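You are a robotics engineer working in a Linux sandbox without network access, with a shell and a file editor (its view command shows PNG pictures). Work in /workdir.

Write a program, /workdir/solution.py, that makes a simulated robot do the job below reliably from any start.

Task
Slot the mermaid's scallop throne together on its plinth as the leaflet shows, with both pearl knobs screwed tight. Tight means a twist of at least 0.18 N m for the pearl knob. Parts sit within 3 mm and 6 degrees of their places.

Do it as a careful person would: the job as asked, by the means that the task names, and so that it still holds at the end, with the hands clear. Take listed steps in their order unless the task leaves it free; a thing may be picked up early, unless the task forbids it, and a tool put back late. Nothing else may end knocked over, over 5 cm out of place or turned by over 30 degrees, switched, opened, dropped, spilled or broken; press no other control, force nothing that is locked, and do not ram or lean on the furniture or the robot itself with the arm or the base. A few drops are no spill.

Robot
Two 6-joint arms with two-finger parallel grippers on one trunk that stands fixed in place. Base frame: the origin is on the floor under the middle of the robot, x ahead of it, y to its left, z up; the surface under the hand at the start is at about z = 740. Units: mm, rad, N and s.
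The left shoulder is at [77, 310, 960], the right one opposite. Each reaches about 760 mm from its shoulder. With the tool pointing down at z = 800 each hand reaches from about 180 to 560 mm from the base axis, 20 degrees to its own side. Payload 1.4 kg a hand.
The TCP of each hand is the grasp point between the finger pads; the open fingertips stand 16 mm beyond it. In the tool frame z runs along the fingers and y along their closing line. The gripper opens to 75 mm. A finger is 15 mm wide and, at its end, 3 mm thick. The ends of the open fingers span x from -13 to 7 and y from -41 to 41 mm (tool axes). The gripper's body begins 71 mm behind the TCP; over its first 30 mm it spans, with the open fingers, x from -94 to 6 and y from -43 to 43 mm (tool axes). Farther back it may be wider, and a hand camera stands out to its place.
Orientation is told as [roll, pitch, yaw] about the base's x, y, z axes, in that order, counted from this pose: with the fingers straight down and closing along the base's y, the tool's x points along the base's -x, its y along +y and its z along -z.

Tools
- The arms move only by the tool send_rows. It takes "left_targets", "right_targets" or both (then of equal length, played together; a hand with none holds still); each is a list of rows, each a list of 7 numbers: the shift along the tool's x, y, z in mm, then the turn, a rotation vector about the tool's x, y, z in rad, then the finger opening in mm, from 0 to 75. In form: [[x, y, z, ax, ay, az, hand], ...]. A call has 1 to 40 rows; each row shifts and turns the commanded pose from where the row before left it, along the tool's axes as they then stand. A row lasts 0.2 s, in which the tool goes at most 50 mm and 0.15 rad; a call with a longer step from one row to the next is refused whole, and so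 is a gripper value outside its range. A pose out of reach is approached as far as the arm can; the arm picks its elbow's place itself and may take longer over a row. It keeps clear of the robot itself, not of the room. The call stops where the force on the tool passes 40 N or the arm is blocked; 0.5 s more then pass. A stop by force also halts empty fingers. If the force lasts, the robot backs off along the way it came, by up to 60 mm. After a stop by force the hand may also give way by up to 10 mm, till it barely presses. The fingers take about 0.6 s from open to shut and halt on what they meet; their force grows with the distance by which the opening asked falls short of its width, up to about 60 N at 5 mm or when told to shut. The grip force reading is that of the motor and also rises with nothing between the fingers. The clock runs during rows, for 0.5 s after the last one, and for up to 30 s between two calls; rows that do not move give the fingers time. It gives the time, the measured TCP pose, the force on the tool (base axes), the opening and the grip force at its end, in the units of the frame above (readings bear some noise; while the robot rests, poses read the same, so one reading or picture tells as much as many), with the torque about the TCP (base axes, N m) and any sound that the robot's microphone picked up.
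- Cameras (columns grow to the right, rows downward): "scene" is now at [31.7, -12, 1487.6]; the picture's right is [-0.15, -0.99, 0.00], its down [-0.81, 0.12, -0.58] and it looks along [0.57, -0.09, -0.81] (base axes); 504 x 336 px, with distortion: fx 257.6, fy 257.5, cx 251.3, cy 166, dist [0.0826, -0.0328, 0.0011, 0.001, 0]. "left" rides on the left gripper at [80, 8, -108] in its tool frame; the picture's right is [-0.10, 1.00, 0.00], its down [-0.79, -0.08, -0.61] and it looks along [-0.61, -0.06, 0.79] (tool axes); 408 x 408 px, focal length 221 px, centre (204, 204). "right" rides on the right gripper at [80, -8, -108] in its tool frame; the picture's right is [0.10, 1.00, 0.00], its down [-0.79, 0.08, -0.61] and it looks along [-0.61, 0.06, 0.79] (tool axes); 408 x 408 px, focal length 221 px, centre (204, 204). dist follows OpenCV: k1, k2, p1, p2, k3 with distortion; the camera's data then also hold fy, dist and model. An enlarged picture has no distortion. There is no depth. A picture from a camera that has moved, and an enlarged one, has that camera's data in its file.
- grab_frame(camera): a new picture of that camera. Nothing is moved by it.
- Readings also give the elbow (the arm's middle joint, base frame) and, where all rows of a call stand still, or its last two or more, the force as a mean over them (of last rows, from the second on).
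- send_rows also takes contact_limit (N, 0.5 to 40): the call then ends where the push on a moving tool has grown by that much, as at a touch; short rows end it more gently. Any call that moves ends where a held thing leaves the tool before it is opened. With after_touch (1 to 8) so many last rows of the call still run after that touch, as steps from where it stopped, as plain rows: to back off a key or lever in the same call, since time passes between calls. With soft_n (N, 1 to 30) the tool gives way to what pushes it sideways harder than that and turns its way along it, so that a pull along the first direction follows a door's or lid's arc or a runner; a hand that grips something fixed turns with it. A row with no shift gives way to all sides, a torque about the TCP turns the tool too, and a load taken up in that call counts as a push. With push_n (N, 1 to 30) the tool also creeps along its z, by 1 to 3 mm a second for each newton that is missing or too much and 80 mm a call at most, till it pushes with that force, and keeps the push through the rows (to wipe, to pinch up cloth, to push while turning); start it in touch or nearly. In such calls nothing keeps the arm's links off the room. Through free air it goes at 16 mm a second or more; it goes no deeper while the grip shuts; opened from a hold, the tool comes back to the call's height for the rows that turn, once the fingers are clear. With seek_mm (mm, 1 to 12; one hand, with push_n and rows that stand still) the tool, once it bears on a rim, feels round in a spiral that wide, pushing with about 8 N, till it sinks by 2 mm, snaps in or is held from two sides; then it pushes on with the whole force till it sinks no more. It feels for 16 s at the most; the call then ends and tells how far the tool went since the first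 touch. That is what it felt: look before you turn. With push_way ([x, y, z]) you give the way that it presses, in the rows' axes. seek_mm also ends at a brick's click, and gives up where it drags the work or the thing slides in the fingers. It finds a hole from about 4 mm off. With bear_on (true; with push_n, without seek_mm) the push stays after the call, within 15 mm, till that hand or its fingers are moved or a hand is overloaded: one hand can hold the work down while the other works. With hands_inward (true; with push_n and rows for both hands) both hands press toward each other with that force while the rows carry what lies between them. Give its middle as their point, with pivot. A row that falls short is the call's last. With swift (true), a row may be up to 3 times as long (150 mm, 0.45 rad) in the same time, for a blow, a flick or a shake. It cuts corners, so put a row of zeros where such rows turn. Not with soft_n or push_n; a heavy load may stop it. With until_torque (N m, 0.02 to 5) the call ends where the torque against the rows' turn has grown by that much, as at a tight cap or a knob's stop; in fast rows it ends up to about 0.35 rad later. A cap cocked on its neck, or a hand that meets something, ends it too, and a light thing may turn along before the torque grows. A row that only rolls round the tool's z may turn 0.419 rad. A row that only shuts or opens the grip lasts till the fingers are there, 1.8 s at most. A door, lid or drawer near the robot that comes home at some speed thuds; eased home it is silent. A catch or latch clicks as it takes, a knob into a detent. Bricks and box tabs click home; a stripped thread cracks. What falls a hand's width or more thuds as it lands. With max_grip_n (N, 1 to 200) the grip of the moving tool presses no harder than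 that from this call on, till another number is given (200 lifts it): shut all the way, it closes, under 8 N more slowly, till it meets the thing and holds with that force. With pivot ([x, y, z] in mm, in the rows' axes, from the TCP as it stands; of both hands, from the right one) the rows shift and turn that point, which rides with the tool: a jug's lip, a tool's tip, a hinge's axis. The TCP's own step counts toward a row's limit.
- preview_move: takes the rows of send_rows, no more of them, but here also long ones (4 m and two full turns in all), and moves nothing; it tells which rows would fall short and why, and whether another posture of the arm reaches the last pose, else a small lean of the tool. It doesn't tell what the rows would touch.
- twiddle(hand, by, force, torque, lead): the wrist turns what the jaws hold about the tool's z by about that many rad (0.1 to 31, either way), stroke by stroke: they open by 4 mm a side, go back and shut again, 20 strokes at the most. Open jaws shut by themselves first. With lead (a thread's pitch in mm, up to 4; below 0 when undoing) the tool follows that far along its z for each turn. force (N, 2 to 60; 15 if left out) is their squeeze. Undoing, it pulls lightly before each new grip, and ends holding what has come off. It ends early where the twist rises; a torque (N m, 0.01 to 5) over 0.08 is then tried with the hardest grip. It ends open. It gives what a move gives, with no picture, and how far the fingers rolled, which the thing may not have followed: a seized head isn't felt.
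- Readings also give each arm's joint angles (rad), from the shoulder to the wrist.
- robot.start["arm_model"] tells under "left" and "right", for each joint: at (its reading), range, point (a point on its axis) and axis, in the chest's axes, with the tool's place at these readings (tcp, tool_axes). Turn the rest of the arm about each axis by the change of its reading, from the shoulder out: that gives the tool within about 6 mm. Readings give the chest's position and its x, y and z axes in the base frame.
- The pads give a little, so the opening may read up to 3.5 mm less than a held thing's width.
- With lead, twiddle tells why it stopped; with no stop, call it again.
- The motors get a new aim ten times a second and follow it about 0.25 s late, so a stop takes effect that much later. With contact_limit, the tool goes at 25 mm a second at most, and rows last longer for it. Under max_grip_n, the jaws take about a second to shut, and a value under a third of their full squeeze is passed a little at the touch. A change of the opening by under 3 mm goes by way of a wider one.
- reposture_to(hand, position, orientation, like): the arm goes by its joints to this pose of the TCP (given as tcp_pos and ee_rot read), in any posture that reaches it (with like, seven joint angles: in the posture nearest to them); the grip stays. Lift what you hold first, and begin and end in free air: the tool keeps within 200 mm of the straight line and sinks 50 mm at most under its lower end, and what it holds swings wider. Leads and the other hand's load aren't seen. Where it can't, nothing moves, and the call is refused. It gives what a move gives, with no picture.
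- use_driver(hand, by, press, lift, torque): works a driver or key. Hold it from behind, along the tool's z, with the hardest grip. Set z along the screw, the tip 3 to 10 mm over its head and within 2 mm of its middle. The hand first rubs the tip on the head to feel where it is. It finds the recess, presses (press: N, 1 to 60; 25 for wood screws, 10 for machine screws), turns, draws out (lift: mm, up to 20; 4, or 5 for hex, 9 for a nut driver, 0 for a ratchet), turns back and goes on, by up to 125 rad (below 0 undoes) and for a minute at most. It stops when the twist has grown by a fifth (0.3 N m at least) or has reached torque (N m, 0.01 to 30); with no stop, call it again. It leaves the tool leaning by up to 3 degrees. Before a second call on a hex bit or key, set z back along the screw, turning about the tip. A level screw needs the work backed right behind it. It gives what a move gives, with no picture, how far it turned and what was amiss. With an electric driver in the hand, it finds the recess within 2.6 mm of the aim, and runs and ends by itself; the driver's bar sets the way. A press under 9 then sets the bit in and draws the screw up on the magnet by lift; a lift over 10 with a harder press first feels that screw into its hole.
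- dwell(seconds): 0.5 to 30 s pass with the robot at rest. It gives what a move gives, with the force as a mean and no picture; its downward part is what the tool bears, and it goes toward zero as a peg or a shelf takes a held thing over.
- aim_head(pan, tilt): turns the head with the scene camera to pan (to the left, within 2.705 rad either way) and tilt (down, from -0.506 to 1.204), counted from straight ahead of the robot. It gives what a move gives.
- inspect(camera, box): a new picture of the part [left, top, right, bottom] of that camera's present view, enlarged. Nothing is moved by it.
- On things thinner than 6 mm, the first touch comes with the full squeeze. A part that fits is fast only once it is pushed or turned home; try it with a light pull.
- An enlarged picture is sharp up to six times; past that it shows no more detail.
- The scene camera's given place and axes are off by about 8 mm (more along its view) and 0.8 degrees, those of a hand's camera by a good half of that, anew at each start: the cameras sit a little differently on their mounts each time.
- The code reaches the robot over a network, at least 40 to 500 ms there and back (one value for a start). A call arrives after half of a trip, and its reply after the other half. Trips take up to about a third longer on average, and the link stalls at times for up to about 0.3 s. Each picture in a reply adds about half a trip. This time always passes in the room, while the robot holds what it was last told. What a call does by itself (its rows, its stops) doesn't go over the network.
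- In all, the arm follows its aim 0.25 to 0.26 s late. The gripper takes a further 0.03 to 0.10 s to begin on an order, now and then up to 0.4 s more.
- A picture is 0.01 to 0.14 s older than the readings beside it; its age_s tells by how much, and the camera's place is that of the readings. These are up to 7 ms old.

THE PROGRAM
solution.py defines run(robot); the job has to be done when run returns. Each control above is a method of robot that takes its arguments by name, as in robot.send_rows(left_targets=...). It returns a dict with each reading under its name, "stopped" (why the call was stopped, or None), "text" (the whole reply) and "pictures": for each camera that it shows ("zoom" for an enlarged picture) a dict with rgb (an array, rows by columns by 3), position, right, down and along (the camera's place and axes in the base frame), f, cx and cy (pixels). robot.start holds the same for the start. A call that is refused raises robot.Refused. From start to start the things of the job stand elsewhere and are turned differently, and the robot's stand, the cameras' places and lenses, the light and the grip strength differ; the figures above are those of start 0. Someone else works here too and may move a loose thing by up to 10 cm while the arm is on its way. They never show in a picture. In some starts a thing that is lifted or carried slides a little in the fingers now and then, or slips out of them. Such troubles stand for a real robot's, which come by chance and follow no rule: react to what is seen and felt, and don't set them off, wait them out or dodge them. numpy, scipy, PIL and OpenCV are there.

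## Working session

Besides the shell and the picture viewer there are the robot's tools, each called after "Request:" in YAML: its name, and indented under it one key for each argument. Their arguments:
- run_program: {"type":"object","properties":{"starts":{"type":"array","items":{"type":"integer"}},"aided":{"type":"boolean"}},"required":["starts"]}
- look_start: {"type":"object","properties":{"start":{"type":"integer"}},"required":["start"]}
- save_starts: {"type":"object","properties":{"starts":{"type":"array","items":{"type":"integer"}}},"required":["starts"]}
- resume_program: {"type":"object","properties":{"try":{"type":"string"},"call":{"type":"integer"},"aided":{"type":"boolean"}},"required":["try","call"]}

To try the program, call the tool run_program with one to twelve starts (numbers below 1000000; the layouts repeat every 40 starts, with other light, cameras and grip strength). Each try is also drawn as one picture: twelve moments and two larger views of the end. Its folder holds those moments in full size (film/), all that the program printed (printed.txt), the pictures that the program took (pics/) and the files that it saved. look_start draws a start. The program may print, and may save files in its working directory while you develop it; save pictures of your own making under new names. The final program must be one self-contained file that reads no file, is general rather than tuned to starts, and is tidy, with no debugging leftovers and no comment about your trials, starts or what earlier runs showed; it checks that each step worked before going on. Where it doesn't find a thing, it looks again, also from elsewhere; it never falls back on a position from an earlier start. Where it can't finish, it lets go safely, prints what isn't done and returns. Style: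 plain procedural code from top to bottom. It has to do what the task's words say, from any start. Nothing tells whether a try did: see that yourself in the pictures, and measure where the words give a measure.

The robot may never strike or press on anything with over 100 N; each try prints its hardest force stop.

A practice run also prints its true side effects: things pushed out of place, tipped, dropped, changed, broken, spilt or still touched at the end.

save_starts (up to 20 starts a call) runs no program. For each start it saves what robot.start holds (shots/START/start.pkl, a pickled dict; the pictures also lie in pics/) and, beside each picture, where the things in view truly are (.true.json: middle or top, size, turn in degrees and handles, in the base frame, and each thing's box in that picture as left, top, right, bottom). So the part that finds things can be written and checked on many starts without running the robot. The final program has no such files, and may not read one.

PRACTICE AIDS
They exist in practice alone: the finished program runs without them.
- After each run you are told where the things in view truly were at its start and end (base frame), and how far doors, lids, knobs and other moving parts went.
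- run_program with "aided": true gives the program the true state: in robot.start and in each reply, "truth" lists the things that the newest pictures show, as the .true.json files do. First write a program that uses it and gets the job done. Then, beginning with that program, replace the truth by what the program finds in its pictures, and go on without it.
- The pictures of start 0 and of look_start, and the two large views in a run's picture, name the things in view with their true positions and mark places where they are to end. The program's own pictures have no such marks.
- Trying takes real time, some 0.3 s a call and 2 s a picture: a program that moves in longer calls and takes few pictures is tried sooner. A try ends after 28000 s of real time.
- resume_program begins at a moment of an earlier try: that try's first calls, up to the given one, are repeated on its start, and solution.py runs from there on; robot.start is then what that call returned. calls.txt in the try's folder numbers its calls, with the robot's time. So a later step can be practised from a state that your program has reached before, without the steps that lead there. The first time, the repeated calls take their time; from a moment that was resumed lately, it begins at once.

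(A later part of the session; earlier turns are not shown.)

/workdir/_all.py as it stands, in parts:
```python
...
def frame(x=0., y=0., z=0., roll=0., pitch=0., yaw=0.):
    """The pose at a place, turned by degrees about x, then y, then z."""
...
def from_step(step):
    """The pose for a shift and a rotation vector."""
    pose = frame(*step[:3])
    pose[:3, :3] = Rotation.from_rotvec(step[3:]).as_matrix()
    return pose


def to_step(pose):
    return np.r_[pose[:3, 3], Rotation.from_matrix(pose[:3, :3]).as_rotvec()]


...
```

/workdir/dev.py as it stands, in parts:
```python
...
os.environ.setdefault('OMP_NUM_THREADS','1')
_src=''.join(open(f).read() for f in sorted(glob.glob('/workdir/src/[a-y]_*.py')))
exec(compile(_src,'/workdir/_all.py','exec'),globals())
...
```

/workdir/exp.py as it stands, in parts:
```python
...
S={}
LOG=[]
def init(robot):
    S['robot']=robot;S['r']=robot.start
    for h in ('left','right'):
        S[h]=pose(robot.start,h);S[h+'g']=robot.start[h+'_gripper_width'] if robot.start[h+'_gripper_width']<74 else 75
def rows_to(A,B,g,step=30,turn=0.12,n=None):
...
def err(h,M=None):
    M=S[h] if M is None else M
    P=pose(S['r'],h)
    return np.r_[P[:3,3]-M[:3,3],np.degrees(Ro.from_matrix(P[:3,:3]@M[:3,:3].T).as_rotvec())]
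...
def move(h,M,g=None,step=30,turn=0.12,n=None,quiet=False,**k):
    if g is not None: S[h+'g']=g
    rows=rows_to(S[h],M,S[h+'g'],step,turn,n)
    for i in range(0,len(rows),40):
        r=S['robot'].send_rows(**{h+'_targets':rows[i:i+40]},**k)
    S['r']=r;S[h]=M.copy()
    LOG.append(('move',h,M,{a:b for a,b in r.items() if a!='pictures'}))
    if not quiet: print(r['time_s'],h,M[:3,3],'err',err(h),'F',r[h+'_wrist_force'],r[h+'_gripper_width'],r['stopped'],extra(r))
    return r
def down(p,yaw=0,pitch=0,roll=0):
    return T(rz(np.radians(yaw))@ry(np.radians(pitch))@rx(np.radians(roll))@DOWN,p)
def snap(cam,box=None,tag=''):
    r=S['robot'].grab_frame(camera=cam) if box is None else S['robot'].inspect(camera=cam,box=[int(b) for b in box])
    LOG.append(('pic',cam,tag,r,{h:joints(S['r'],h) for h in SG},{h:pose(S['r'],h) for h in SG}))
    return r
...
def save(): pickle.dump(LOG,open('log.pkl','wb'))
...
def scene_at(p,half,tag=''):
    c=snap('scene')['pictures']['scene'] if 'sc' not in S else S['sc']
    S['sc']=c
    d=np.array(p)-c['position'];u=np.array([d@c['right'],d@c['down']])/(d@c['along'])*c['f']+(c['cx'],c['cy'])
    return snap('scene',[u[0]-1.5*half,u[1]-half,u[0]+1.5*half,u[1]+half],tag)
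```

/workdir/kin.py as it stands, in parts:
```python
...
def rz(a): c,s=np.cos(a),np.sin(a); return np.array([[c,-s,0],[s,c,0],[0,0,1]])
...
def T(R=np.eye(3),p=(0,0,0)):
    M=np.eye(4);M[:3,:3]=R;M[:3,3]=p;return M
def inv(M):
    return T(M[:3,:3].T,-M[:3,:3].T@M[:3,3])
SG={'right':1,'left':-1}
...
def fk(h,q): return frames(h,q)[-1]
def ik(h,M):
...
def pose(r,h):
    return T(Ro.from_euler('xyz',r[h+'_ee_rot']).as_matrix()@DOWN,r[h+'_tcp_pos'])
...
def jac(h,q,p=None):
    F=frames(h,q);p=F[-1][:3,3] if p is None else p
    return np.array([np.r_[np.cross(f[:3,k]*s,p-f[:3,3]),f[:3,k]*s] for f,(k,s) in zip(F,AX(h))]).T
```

```bash
cd /workdir; cat > solution.py <<'EOF'
import sys;sys.path.append('/workdir')
from exp import *
DB=np.array([2.5,10,10,10,5,5])*1e-3
def play(h,Ms,g=None,**k):
    if g is not None:S[h+'g']=g
    rows=[];P=S[h]
    for M in Ms: rows+=rows_to(P,M,S[h+'g'],49,.14);P=M
    S['r']=S['robot'].send_rows(**{h+'_targets':rows},**k);S[h]=P
    return S['r']
def dith(h,M,A,n,rep,sg=(1,1,-1,1,1,1)):
    q=ik(h,M)[0]
    return [fk(h,q+DB*sg*A*(1-i/n)*(-1)**i) for i in range(n) for _ in range(rep)]+[M]
def rep(*names):
    r=snap('scene')
    for t in r['truth']:
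        if any(n in t['name'] for n in names): print('   ',t['name'],t['centre'],t['yaw'],t['tilt'],t['foot_top_z'])
def run(robot):
    init(robot);rng=np.random.default_rng(0)
    h='right'
    M0=down((400,-20,920),-85)
    move(h,M0)
    for name,f in dict(plain=lambda M:[M],a=lambda M:dith(h,M,1.5,8,1),b=lambda M:dith(h,M,3,12,1),c=lambda M:dith(h,M,1.5,8,2),d=lambda M:dith(h,M,1.5,8,1,(1,1,1,1,1,1)),e=lambda M:dith(h,M,1.2,16,1)).items():
        E=[];Q=[]
        for i in range(8):
            M=T(p=rng.normal(0,3,3))@M0
            play(h,f(M));E.append(err(h));Q.append((ik(h,pose(S['r'],h))[0]-ik(h,M)[0])*1000)
        print(name,'mean',np.mean(E,0),'std',np.std(E,0),'q',np.mean(Q,0),np.std(Q,0))
    print('descent')
    for d in(0,1):
      M=M0.copy()
      for i in range(14):
        M=T(p=(0,0,-1.5))@M;play(h,dith(h,M,1.0,4,1) if d else [M]);print(err(h),S['r']['right_wrist_force'])
    move(h,down((260,-400,1000)))
    h='left'
    P=T(rz(np.radians(-102)),(508,-123,740))
    M=down((P@(-68,-35,62,1))[:3],-39,-25)
    move(h,T(p=(0,0,90))@M,g=45);move(h,M,step=15);snap(h);move(h,M,g=0);snap(h)
    for k in range(1,8):
        move(h,T(p=np.array((-24,20,0))*k)@M,step=5);rep('plinth','knob','seat')
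    M=pose(S['r'],h);move(h,M);move(h,M,g=45);move(h,T(p=(0,0,90))@M)
    rep('plinth')
    save()
EOF
```

```text
(no output)
```

Request:
run_program:
  starts: [0]
  aided: true

```text
start 0: the program ran to its end; ended at 195 s after 101 calls; force stops 0; side effects: none; picture: runs/010_start0/film.png
truly, at the start (base frame, mm): throne plinth middle [508.0, -123.0, 789.0], turned -102.0 degrees; teal side panel middle [441.0, -441.0, 783.0], turned -110.0 degrees; blue cross rail middle [362.0, -412.0, 763.0], turned -110.0 degrees; teal side panel middle [480.0, -456.0, 783.0], turned -110.0 degrees; blue cross rail middle [401.0, -427.0, 763.0], turned -110.0 degrees; throne seat middle [426.0, -270.0, 751.0], turned -26.0 degrees; pink shell rib middle [580.0, 255.0, 808.0], turned -99.0 degrees; yellow shell rib middle [603.0, 131.0, 803.0], turned -99.0 degrees; yellow shell rib middle [479.0, 151.0, 803.0], turned -99.0 degrees; orange shell rib middle [535.0, 240.0, 792.0], turned -99.0 degrees; orange shell rib middle [618.0, 227.0, 792.0], turned -99.0 degrees; purple shell rib middle [562.0, 138.0, 780.0], turned -99.0 degrees; purple shell rib middle [494.0, 250.0, 780.0], turned -99.0 degrees; red velvet cushion middle [592.0, 18.0, 749.0], turned -7.0 degrees; pearl knob middle [422.0, 21.0, 752.0], turned 107.0 degrees; pearl knob middle [319.0, -160.0, 752.0], turned 179.0 degrees
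truly, at the end (base frame, mm): throne plinth middle [369.0, 13.0, 789.0], turned -97.0 degrees; teal side panel middle [441.0, -441.0, 783.0], turned -110.0 degrees; blue cross rail middle [362.0, -412.0, 763.0], turned -110.0 degrees; teal side panel middle [480.0, -456.0, 783.0], turned -110.0 degrees; blue cross rail middle [401.0, -427.0, 763.0], turned -110.0 degrees; throne seat middle [426.0, -270.0, 751.0], turned -26.0 degrees; pink shell rib middle [580.0, 255.0, 808.0], turned -99.0 degrees; orange shell rib middle [618.0, 227.0, 792.0], turned -99.0 degrees; red velvet cushion middle [592.0, 26.0, 749.0], turned -19.0 degrees; pearl knob middle [378.0, 121.0, 752.0], turned -12.0 degrees; pearl knob middle [319.0, -160.0, 752.0], turned 179.0 degrees; rib rack middle [547.0, 185.0, 751.0], turned -99.0 degrees; panel rack middle [421.0, -434.0, 748.0], turned -110.0 degrees
.  ] err [ 18.6  -16.19   4.2   -2.56  -4.62  -0.49] F [3.8, -5.5, 0.0] 5.6 None []
    throne plinth [482.0, -95.0, 789.0] -102.0 0 [740.0, 837.0]
    throne seat [426.0, -270.0, 751.0] -26.0 0 [740.0, 763.0]
    pearl knob [420.0, 24.0, 752.0] 108.0 0 [740.0, 764.0]
    pearl knob [319.0, -160.0, 752.0] 179.0 0 [740.0, 764.0]
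183.2 left [415.9   10.79 802.  ] err [ 19.   -14.99   3.8   -2.37  -4.41  -0.32] F [3.1, -4.3, -0.5] 5.6 None []
    throne plinth [460.0, -73.0, 789.0] -101.0 0 [740.0, 837.0]
    throne seat [426.0, -270.0, 751.0] -26.0 0 [740.0, 763.0]
    pearl knob [398.0, 46.0, 752.0] 94.0 0 [740.0, 764.0]
    pearl knob [319.0, -160.0, 752.0] 179.0 0 [740.0, 764.0]
185.3 left [391.9   30.79 802.  ] err [ 18.8  -14.59   4.1   -2.19  -4.19  -0.32] F [5.1, -6.6, 0.4] 5.6 None []
    throne plinth [437.0, -52.0, 789.0] -100.0 0 [740.0, 837.0]
    throne seat [426.0, -270.0, 751.0] -26.0 0 [740.0, 763.0]
    pearl knob [389.0, 66.0, 752.0] 67.0 0 [740.0, 764.0]
    pearl knob [319.0, -160.0, 752.0] 179.0 0 [740.0, 764.0]
187.4 left [367.9   50.79 802.  ] err [ 18.1  -13.59   3.6   -1.86  -3.79  -0.32] F [3.4, -4.3, 0.4] 5.6 None []
    throne plinth [415.0, -31.0, 789.0] -98.0 0 [740.0, 837.0]
    throne seat [426.0, -270.0, 751.0] -26.0 0 [740.0, 763.0]
    pearl knob [386.0, 83.0, 752.0] 43.0 0 [740.0, 764.0]
    pearl knob [319.0, -160.0, 752.0] 179.0 0 [740.0, 764.0]
189.6 left [343.9   70.79 802.  ] err [ 18.6  -11.49   3.3   -1.6   -3.48  -0.33] F [4.7, -6.3, -2.4] 5.6 None []
    throne plinth [393.0, -8.0, 789.0] -97.0 0 [740.0, 837.0]
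    throne seat [426.0, -270.0, 751.0] -26.0 0 [740.0, 763.0]
    pearl knob [382.0, 103.0, 752.0] 14.0 0 [740.0, 764.0]
    pearl knob [319.0, -160.0, 752.0] 179.0 0 [740.0, 764.0]
191.7 left [319.9   90.79 802.  ] err [ 18.3  -10.79   3.2   -1.61  -3.48  -0.5 ] F [5.8, -5.2, -2.0] 5.6 None []
    throne plinth [369.0, 13.0, 789.0] -97.0 0 [740.0, 837.0]
    throne seat [426.0, -270.0, 751.0] -26.0 0 [740.0, 763.0]
    pearl knob [378.0, 121.0, 752.0] -12.0 0 [740.0, 764.0]
    pearl knob [319.0, -160.0, 752.0] 179.0 0 [740.0, 764.0]
192.6 left [338.2  80.  805.2] err [ 0.8   0.4  -0.7   0.23 -0.19  0.05] F [-3.3, 1.2, -1.8] 5.6 None []
193.8 left [338.2  80.  805.2] err [ 0.9   0.3  -0.5   0.23 -0.19  0.05] F [-0.9, 0.2, -0.9] 44.6 None []
195.0 left [338.2  80.  895.2] err [ 3.1   0.9  -1.3   0.33  0.24  0.05] F [0.3, -0.6, -1.5] 44.6 None []
    throne plinth [369.0, 13.0, 789.0] -97.0 0 [740.0, 837.0]
```

```bash
cd /workdir; head -42 runs/010_start0/printed.txt
```

```text
3.2 right [400. -20. 920.] err [-0.7  -3.8   2.1   0.13 -0.1   1.46] F [-2.9, -0.5, -0.4] 75.0 None []
plain mean [-1.21 -2.3  -0.2  -0.02  0.04  1.67] std [0.69 1.14 1.91 0.24 0.3  0.05] q [ -4.46  -4.17   7.4   -2.45  -0.13 -33.6 ] [2.95 7.24 5.76 4.56 1.02 3.04]
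a mean [-0.79 -1.75  0.34  0.07  0.11  1.65] std [0.41 0.89 0.89 0.07 0.13 0.08] q [ -4.67  -1.31   0.97   1.36  -2.09 -33.45] [2.51 1.48 3.34 2.02 1.65 2.77]
b mean [ 3.48 -0.62 -2.84 -0.56  0.58  1.77] std [1.74 0.56 1.39 0.24 0.25 0.08] q [ -6.47  31.59 -40.33  22.58   2.53 -37.3 ] [ 1.94 13.01 16.59  9.15  2.25  2.88]
c mean [ 4.29 -0.78 -2.8  -0.67  0.61  1.77] std [0.33 0.89 0.84 0.11 0.09 0.15] q [ -7.27  35.76 -47.6   27.17   4.01 -38.08] [2.29 2.54 3.94 2.91 1.58 3.58]
d mean [ 4.4  -0.6  -3.06 -0.67  0.59  1.66] std [0.55 0.73 0.72 0.05 0.09 0.14] q [ -6.93  36.   -46.82  25.93   4.12 -35.87] [1.83 3.05 5.93 4.36 0.91 2.44]
e mean [ 5.21 -0.84 -3.86 -0.78  0.8   1.76] std [2.   0.47 1.34 0.2  0.26 0.13] q [ -8.79  43.4  -55.92  31.76   3.66 -39.43] [ 3.21 12.94 17.26  9.58  1.18  5.13]
descent
[ 9.4  -0.1  -4.6  -0.94  1.28  2.08] [0.8, 1.2, 1.6]
[ 8.7  -0.6  -4.7  -1.07  1.38  2.08] [1.4, 1.6, 1.3]
[ 7.7   0.1  -4.8  -1.07  1.38  2.2 ] [-2.5, -2.2, -0.4]
[ 9.4  -0.8  -3.3  -0.94  1.23  1.97] [0.5, -0.2, 0.1]
[ 8.6  -0.8  -3.6  -0.94  1.28  2.08] [0.9, 0.5, 0.5]
[ 9.1  -0.6  -2.9  -0.94  1.23  1.97] [0.2, 0.3, 0.5]
[ 8.1  -1.   -4.1  -1.06  1.27  2.08] [1.7, 0.9, 0.5]
[ 9.1  -0.9  -3.1  -0.94  1.23  1.97] [-0.4, 0.5, 0.3]
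[ 9.1  -0.8  -2.5  -0.92  1.11  1.97] [-0.4, 1.3, 0.7]
[ 8.7  -1.5  -3.6  -0.94  1.23  2.03] [-0.1, 0.3, -0.2]
[ 8.9  -1.3  -2.5  -0.94  1.23  2.03] [1.7, 1.2, 0.5]
[ 8.9  -0.9  -1.6  -0.87  1.12  2.03] [0.4, 0.2, -0.7]
[ 9.5  -1.   -0.9  -0.85  1.    2.03] [3.3, 2.2, 0.6]
[ 9.1  -0.5  -0.6  -0.85  1.    2.03] [1.3, -0.3, -0.2]
[ 9.4  -1.1  -5.5  -1.04  1.1   2.08] [0.4, -0.4, -0.6]
[ 9.3  -1.9  -3.6  -1.02  0.99  1.91] [-0.4, 0.1, -0.4]
[ 9.4  -1.7  -3.7  -0.91  1.    1.91] [0.3, 0.8, -0.5]
[ 9.6  -1.4  -2.6  -0.89  0.83  1.97] [-0.3, -0.6, 0.1]
[ 9.2  -2.1  -2.9  -0.9   0.89  1.97] [-0.1, 0.9, -1.0]
[ 9.7  -1.4  -3.4  -0.77  0.73  1.97] [1.0, 0.1, 0.4]
[10.7  -0.6  -1.4  -0.58  0.63  1.98] [-1.7, -1.3, -0.9]
[ 9.2  -1.5  -4.9  -0.94  1.23  2.08] [0.1, 0.2, 0.3]
[ 9.7  -1.2  -2.3  -0.67  0.85  2.09] [-1.0, -0.7, 0.0]
[ 9.8  -1.1  -2.8  -0.61  0.86  2.09] [1.1, -0.1, 0.3]
[ 9.8  -2.   -1.9  -0.78  0.84  2.03] [0.9, 1.0, 0.3]
[ 9.3  -2.   -3.5  -0.68  0.97  2.03] [-0.4, 0.2, 0.5]
[10.2  -1.4  -2.5  -0.62  0.97  2.09] [-0.9, -0.9, 0.2]
[10.   -1.5  -2.1  -0.68  0.97  2.03] [0.0, 0.4, 0.3]
169.2 right [ 260. -400. 1000.] err [25.1  -5.8   0.6  -0.71  1.08  1.9 ] F [-1.8, 1.5, -1.3] 75.0 None []
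173.6 left [487.9  -49.21 892.  ] err [-0.4   3.31  2.3  -0.44 -0.14  0.2 ] F [-6.9, 5.2, -1.7] 44.9 None []
175.4 left [487.9  -49.21 802.  ] err [-0.2  -1.49  4.   -0.33 -0.   -0.14] F [0.5, -0.3, 1.2] 44.9 None []
176.8 left [487.9  -49.21 802.  ] err [-2.3  -3.89  3.2   0.15 -0.55 -0.49] F [-8.9, 4.3, 1.1] 5.5 None []
178.9 left [463.9  -29.21 802.  ] err [ 16.5  -17.49   4.8   -2.68  -4.67  -0.74] F [4.6, -5.4, -0.4] 5.6 None []
    throne plinth [503.0, -116.0, 789.0] -103.0 0 [740.0, 837.0]
```

```bash
cd /workdir; python3 - <<'EOF'
s=open('solution.py').read()
s=s.replace("down((400,-20,920),-85)","down((400,-20,920),95)")
s=s[:s.index("    move(h,down((260,-400,1000)))")]+"""    print('long descent')
    for step in (1,.5):
      for d in (0,.7,1.2):
        M=M0.copy();play(h,dith(h,M,1.5,8,1));E=[]
        for i in range(8):
            Ms=[]
            for j in range(6):
                M=T(p=(0,0,-step))@M;Ms.append(fk(h,ik(h,M)[0]+DB*(1,1,-1,1,1,1)*d*(-1)**j))
            play(h,Ms+[M]);E.append(err(h)[:3])
        print(step,d,np.array(E).T)
"""
open('solution.py','w').write(s)
EOF
```

```text
(no output)
```

Request:
run_program:
  starts: [0]
  aided: false

```text
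start 0: the program ran to its end; ended at 283 s after 131 calls; force stops 0; side effects: none; picture: runs/011_start0/film.png
truly, at the start (base frame, mm): throne plinth middle [508.0, -123.0, 789.0], turned -102.0 degrees; teal side panel middle [441.0, -441.0, 783.0], turned -110.0 degrees; blue cross rail middle [362.0, -412.0, 763.0], turned -110.0 degrees; teal side panel middle [480.0, -456.0, 783.0], turned -110.0 degrees; blue cross rail middle [401.0, -427.0, 763.0], turned -110.0 degrees; throne seat middle [426.0, -270.0, 751.0], turned -26.0 degrees; pink shell rib middle [580.0, 255.0, 808.0], turned -99.0 degrees; yellow shell rib middle [603.0, 131.0, 803.0], turned -99.0 degrees; yellow shell rib middle [479.0, 151.0, 803.0], turned -99.0 degrees; orange shell rib middle [535.0, 240.0, 792.0], turned -99.0 degrees; orange shell rib middle [618.0, 227.0, 792.0], turned -99.0 degrees; purple shell rib middle [562.0, 138.0, 780.0], turned -99.0 degrees; purple shell rib middle [494.0, 250.0, 780.0], turned -99.0 degrees; red velvet cushion middle [592.0, 18.0, 749.0], turned -7.0 degrees; pearl knob middle [422.0, 21.0, 752.0], turned 107.0 degrees; pearl knob middle [319.0, -160.0, 752.0], turned 179.0 degrees
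truly, at the end (base frame, mm): throne plinth middle [508.0, -123.0, 789.0], turned -102.0 degrees; teal side panel middle [441.0, -441.0, 783.0], turned -110.0 degrees; blue cross rail middle [362.0, -412.0, 763.0], turned -110.0 degrees; teal side panel middle [480.0, -456.0, 783.0], turned -110.0 degrees; blue cross rail middle [401.0, -427.0, 763.0], turned -110.0 degrees; throne seat middle [426.0, -270.0, 751.0], turned -26.0 degrees; pink shell rib middle [580.0, 255.0, 808.0], turned -99.0 degrees; yellow shell rib middle [603.0, 131.0, 803.0], turned -99.0 degrees; yellow shell rib middle [479.0, 151.0, 803.0], turned -99.0 degrees; orange shell rib middle [535.0, 240.0, 792.0], turned -99.0 degrees; orange shell rib middle [618.0, 227.0, 792.0], turned -99.0 degrees; purple shell rib middle [562.0, 138.0, 780.0], turned -99.0 degrees; purple shell rib middle [494.0, 250.0, 780.0], turned -99.0 degrees; red velvet cushion middle [592.0, 18.0, 749.0], turned -7.0 degrees; pearl knob middle [422.0, 21.0, 752.0], turned 107.0 degrees; pearl knob middle [319.0, -160.0, 752.0], turned 179.0 degrees
.24 -0.01] std [0.5  0.38 1.19 0.12 0.18 0.1 ] q [ 2.43  7.02 -7.34  4.5  -1.81  2.61] [1.17 3.04 5.33 3.74 1.76 1.82]
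descent
[-1.    1.   -3.4  -0.43  0.36  0.05] [1.5, 2.1, 1.9]
[-1.2   0.8  -3.6  -0.43  0.36  0.05] [0.8, 1.6, 1.2]
[-1.    0.6  -2.6  -0.43  0.36  0.05] [2.7, 2.6, 0.3]
[-1.3   1.2  -2.   -0.43  0.36  0.05] [2.5, 2.1, 0.1]
[-1.4   0.7  -2.9  -0.44  0.48  0.05] [1.1, 1.2, 1.2]
[-0.8   0.1  -3.3  -0.43  0.36 -0.06] [2.1, 1.5, 0.8]
[-1.5   0.7  -3.2  -0.44  0.48  0.05] [2.1, 0.6, -0.1]
[-1.1   1.1  -2.4  -0.43  0.36  0.05] [1.4, 1.0, -0.5]
[-2.    0.6  -3.6  -0.56  0.47  0.05] [-3.3, -2.2, -1.4]
[-1.2   0.4  -2.9  -0.31  0.26 -0.  ] [5.6, 4.8, 0.8]
[-2.1   1.2  -2.1  -0.31  0.26  0.11] [4.7, 5.0, 1.8]
[-1.    0.7  -1.9  -0.31  0.26 -0.  ] [2.7, 1.8, 0.6]
[-1.2   0.2  -2.   -0.43  0.37 -0.12] [1.1, 0.6, -0.1]
[-1.7   0.5  -1.9  -0.43  0.36 -0.01] [0.8, 1.3, 0.3]
[-0.9   0.5  -2.2  -0.07  0.11  0.11] [0.8, 1.0, -0.2]
[-0.9   0.5  -1.4  -0.19  0.21 -0.  ] [-0.6, -1.2, -0.7]
[-0.9   0.7  -1.6  -0.25  0.27 -0.  ] [0.8, -0.4, -0.7]
[-0.7   1.4  -1.4  -0.13  0.16 -0.  ] [-2.6, -1.1, -0.5]
[-1.1   0.7  -2.   -0.13  0.16 -0.  ] [-0.7, -0.7, 0.7]
[-0.6   1.5  -2.1  -0.02  0.17  0.11] [-0.1, -1.2, -0.7]
[ 0.    1.4  -1.1   0.1   0.18 -0.  ] [-1.5, -1.0, -0.2]
[-0.8   1.5  -0.9  -0.02  0.17  0.11] [0.5, 0.1, 0.1]
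[-1.5   1.5  -2.4  -0.03  0.29  0.11] [-0.3, -1.0, -0.7]
[-0.6   2.   -3.4  -0.02  0.17  0.11] [1.6, 0.4, 0.4]
[-0.9   1.3  -2.7   0.1   0.18  0.11] [0.8, 0.1, 0.3]
[-0.4   0.9  -2.5  -0.03  0.4  -0.12] [-0.7, -0.6, -0.7]
[ 0.3   1.8  -1.8   0.23  0.02 -0.  ] [0.6, -0.2, 0.5]
[-0.4   1.2  -2.7  -0.2   0.27 -0.  ] [1.1, 1.2, 0.1]
long descent
1 0 [[-0.5 -1.2 -1.  -0.6 -0.9 -0.6 -0.5 -0.4]
 [ 1.   0.8  1.   1.7  1.   1.8  1.1  1.6]
 [-2.3 -4.2 -3.1 -1.   0.2 -0.7 -0.5  1.6]]
1 0.7 [[-1.5 -0.5 -0.2 -0.8 -0.6 -1.5 -1.3 -1.2]
 [ 1.7  2.3  2.   2.4  2.6  1.9  2.6  2.1]
 [-4.4 -1.3 -1.  -2.4 -1.3 -2.5 -2.4 -1.1]]
1 1.2 [[-1.  -2.2 -1.7 -2.2 -2.9 -2.3 -2.5 -3. ]
 [ 2.4  1.4  2.1  2.   1.4  0.3  1.1  1.2]
 [-2.  -3.7 -2.1 -3.2 -5.3 -4.4 -2.5 -4.3]]
0.5 0 [[-2.9 -2.5 -2.7 -2.5 -1.9 -1.9 -2.  -2.3]
 [ 0.5  1.4  0.9  1.1  1.5  1.8  1.7  1.8]
 [-2.8 -1.9 -1.9 -0.8 -1.4 -0.1  0.4 -0.8]]
0.5 0.7 [[-1.7 -1.9 -1.9 -2.4 -2.7 -3.  -2.7 -2.7]
 [ 0.9  0.9  1.5  2.2  1.2  2.   2.6  1.8]
 [-2.6 -4.8 -4.3 -3.4 -5.2 -3.4 -3.1 -4.4]]
0.5 1.2 [[-3.5 -3.5 -3.5 -3.5 -3.9 -3.6 -4.  -4.3]
 [ 2.5  1.6  2.   2.2  3.2  1.7  2.5  1.3]
 [-3.8 -3.9 -2.2 -2.8 -1.8 -2.3 -3.2 -4.5]]
```

```bash
cd /workdir; head -8 runs/011_start0/printed.txt; sed -n 1,20p runs/011_start0/calls.txt | cut -c1-250
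```

```text
3.4 right [400. -20. 920.] err [-1.4  -2.5   1.5  -0.23 -0.02 -0.23] F [-3.6, -2.1, -1.2] 75.0 None []
plain mean [-0.22  0.1  -0.79 -0.12 -0.24 -0.08] std [0.52 0.93 1.98 0.26 0.28 0.17] q [ 1.96 -3.18  9.29 -7.71  4.35  3.27] [2.   7.52 6.29 4.32 0.23 1.8 ]
a mean [-0.08  0.13 -0.9  -0.    0.05 -0.08] std [0.45 0.55 1.67 0.15 0.17 0.11] q [ 0.04  0.96  1.85 -2.13 -0.56  1.36] [1.08 3.25 8.68 5.54 1.61 1.48]
b mean [-0.19  0.36 -1.25 -0.11  0.16 -0.03] std [0.55 0.65 1.04 0.09 0.11 0.1 ] q [ 0.65  5.15 -3.89  2.08 -0.45  1.09] [1.1  3.15 8.64 4.62 1.29 1.4 ]
c mean [ 0.06  0.73 -1.02 -0.11  0.09  0.06] std [0.74 0.55 1.11 0.15 0.16 0.12] q [ 1.18  6.47 -7.16  3.15  0.24  0.12] [1.1  2.11 6.18 3.72 1.21 1.63]
d mean [-0.36  1.39 -0.76 -0.1   0.12 -0.03] std [0.83 0.53 1.59 0.13 0.14 0.1 ] q [  2.56   8.18 -11.25   5.76  -0.26   3.13] [1.79 3.2  5.06 2.73 0.72 1.61]
e mean [-0.84  1.19 -1.24 -0.09  0.24 -0.01] std [0.5  0.38 1.19 0.12 0.18 0.1 ] q [ 2.43  7.02 -7.34  4.5  -1.81  2.61] [1.17 3.04 5.33 3.74 1.76 1.82]
descent
1 3.4 s send_rows
2 4.2 s send_rows
3 5.0 s send_rows
4 5.8 s send_rows
5 6.6 s send_rows
6 7.4 s send_rows
7 8.2 s send_rows
8 9.0 s send_rows
9 9.8 s send_rows
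10 12.2 s send_rows
11 14.6 s send_rows
12 17.0 s send_rows
13 19.4 s send_rows
14 21.8 s send_rows
15 24.2 s send_rows
16 26.6 s send_rows
17 29.0 s send_rows
18 32.2 s send_rows
19 35.4 s send_rows
20 38.7 s send_rows
```

```bash
cd /workdir
cat > src/d_arm.py <<'EOF'

# ---------------------------------------------------------------- the arms' joints

SIDES = dict(left=-1, right=1)
LOWEST = np.array([-2.583, -1.536, .035, -1.536, .035, -2.059])
HIGHEST = np.array([3.019, 2.059, 3.054, 1.536, 3.107, 2.059])
UPPER_ARM, FOREARM = 264., np.hypot(245, 60)
FLANGE = frame(166.3, 0, -44, pitch=90)
DOWN = frame(pitch=180)


def shoulder(hand):
    return np.array([60., -300 * SIDES[hand], 960])


def links(hand, joints):
    """The poses of the six links and of the tool."""
    side, (a, b, c, d, e, f) = SIDES[hand], np.degrees(joints)
    poses = [frame(*shoulder(hand), yaw=side * a)]
    for step in (frame(20, pitch=b), frame(z=UPPER_ARM, pitch=c - 90), frame(245, 0, 60, pitch=d),
                 frame(74, yaw=side * (90 - e)), frame(roll=side * f), FLANGE):
        poses.append(poses[-1] @ step)
    return poses


def solve(hand, poses):
    """The joint angles for one or many poses of the tool, and how many mm the arm could still stretch."""
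    side, wrist = SIDES[hand], poses @ inv(FLANGE)
    x, y, z = np.moveaxis(wrist[..., :3, 3] - shoulder(hand), -1, 0)
    pan = np.arctan2(y, x)
    ahead = np.cos(pan)[..., None] * wrist[..., 0, :3] + np.sin(pan)[..., None] * wrist[..., 1, :3]
    aside = np.cos(pan)[..., None] * wrist[..., 1, :3] - np.sin(pan)[..., None] * wrist[..., 0, :3]
    pitch = np.arctan2(-wrist[..., 2, 0], ahead[..., 0])
    up = np.sin(pitch)[..., None] * ahead + np.cos(pitch)[..., None] * wrist[..., 2, :3]
    out, rise = np.hypot(x, y) - 20 - 74 * np.cos(pitch), z + 74 * np.sin(pitch)
    span = np.hypot(out, rise)
    bend = np.arccos(np.clip((span ** 2 - UPPER_ARM ** 2 - FOREARM ** 2) / (2 * UPPER_ARM * FOREARM), -1, 1))
    lift = np.arctan2(out, rise) - np.arctan2(FOREARM * np.sin(bend), UPPER_ARM + FOREARM * np.cos(bend))
    elbow = bend + np.arctan2(60, 245)
    joints = np.stack([side * pan, lift, elbow, pitch - lift - elbow + np.pi / 2,
                       np.pi / 2 - side * np.arcsin(aside[..., 0].clip(-1, 1)),
                       side * np.arctan2(up[..., 1], up[..., 2])], -1)
    return joints, UPPER_ARM + FOREARM - span


def leeway(hand, poses):
    """How far the poses are from the end of the arm's reach, in mm; a degree at a joint's limit counts 2 mm."""
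    joints, slack = solve(hand, poses)
    return np.minimum(slack, 2 * np.degrees(np.minimum(joints - LOWEST, HIGHEST - joints).min(-1)))


def jacobian(hand, joints):
    poses, side = links(hand, joints), SIDES[hand]
    axes = [pose[:3, k] * sign for pose, k, sign in zip(poses, (2, 1, 1, 1, 2, 0), (side, 1, 1, 1, -side, side))]
    return np.array([np.r_[np.cross(axis, poses[-1][:3, 3] - pose[:3, 3]), axis] for axis, pose in zip(axes, poses)]).T


def pointing(place, yaw=0., pitch=0.):
    """The tool's pose with the fingers down, raised forward by pitch and then turned by yaw."""
    return frame(*place, pitch=-pitch, yaw=yaw) @ DOWN


def nudged(pose, step):
    """A pose shifted, and turned about its own origin, in the base's axes."""
    return frame(*(pose[:3, 3] + step[:3])) @ from_step(np.r_[0, 0, 0, step[3:]]) @ frame(*-pose[:3, 3]) @ pose


def between(a, b):
    """The step that nudges pose a into pose b."""
    return np.r_[b[:3, 3] - a[:3, 3], to_step(b @ inv(a))[3:]]

EOF
cat > /tmp/t.py <<'EOF'
import sys;sys.path.append('/workdir')
from dev import *
import kin
rng=np.random.default_rng(0)
for h in SIDES:
    for i in range(3):
        q=np.array([.3,.5,1.4,1.,1.5,.5])+rng.normal(0,.4,6);M=links(h,q)[-1]
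        print(abs(M-kin.fk(h,q)).max(),solve(h,M)[0]-q,abs(jacobian(h,q)-kin.jac(h,q)).max(),leeway(h,np.array([M,M])))
print(solve('right',pointing((300,-330,1120),0,35)),DOWN)
EOF
python3 /tmp/t.py
cat > solution.py <<'EOF'
import sys;sys.path.append('/workdir')
from exp import *
def run(robot):
    init(robot)
    for h in SG: move(h,down((300,-330*SG[h],1120),0,-35),step=45,turn=.14,quiet=True)
    robot.aim_head(pan=-.15,tilt=1.)
    snap('scene')
    c=LOG[-1][3]['pictures']['scene'];S['sc']=c
    print({k:v for k,v in c.items() if k!='rgb'})
    for y in(-400,-80,240): scene_at((420,y,750),c['f']*.3)
    save()
EOF
```

```text
1.4210854715202004e-14 [ 0. -0.  0. -0. -0.  0.] 1.4210854715202004e-14 [56.61 56.61]
5.684341886080802e-14 [-0. -0.  0.  0.  0.  0.] 1.1368683772161603e-13 [48.96 48.96]
1.1368683772161603e-13 [-0. -0.  0.  0.  0.  0.] 1.1368683772161603e-13 [27.96 27.96]
1.1368683772161603e-13 [0. 0. 0. 0. 0. 0.] 9.947598300641403e-14 [-1.21 -1.21]
5.551115123125783e-17 [ 0. -0.  0. -0.  0. -0.] 0.0 [47.23 47.23]
5.684341886080802e-14 [-0. -0.  0. -0. -0. -0.] 1.1368683772161603e-13 [36.63 36.63]
(array([-0.16, -0.36,  1.6 ,  1.29,  1.48, -0.14]), np.float64(115.1794376279849)) [[-1.  0.  0.  0.]
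 [-0.  1.  0.  0.]
 [-0. -0. -1.  0.]
 [ 0.  0.  0.  1.]]
```

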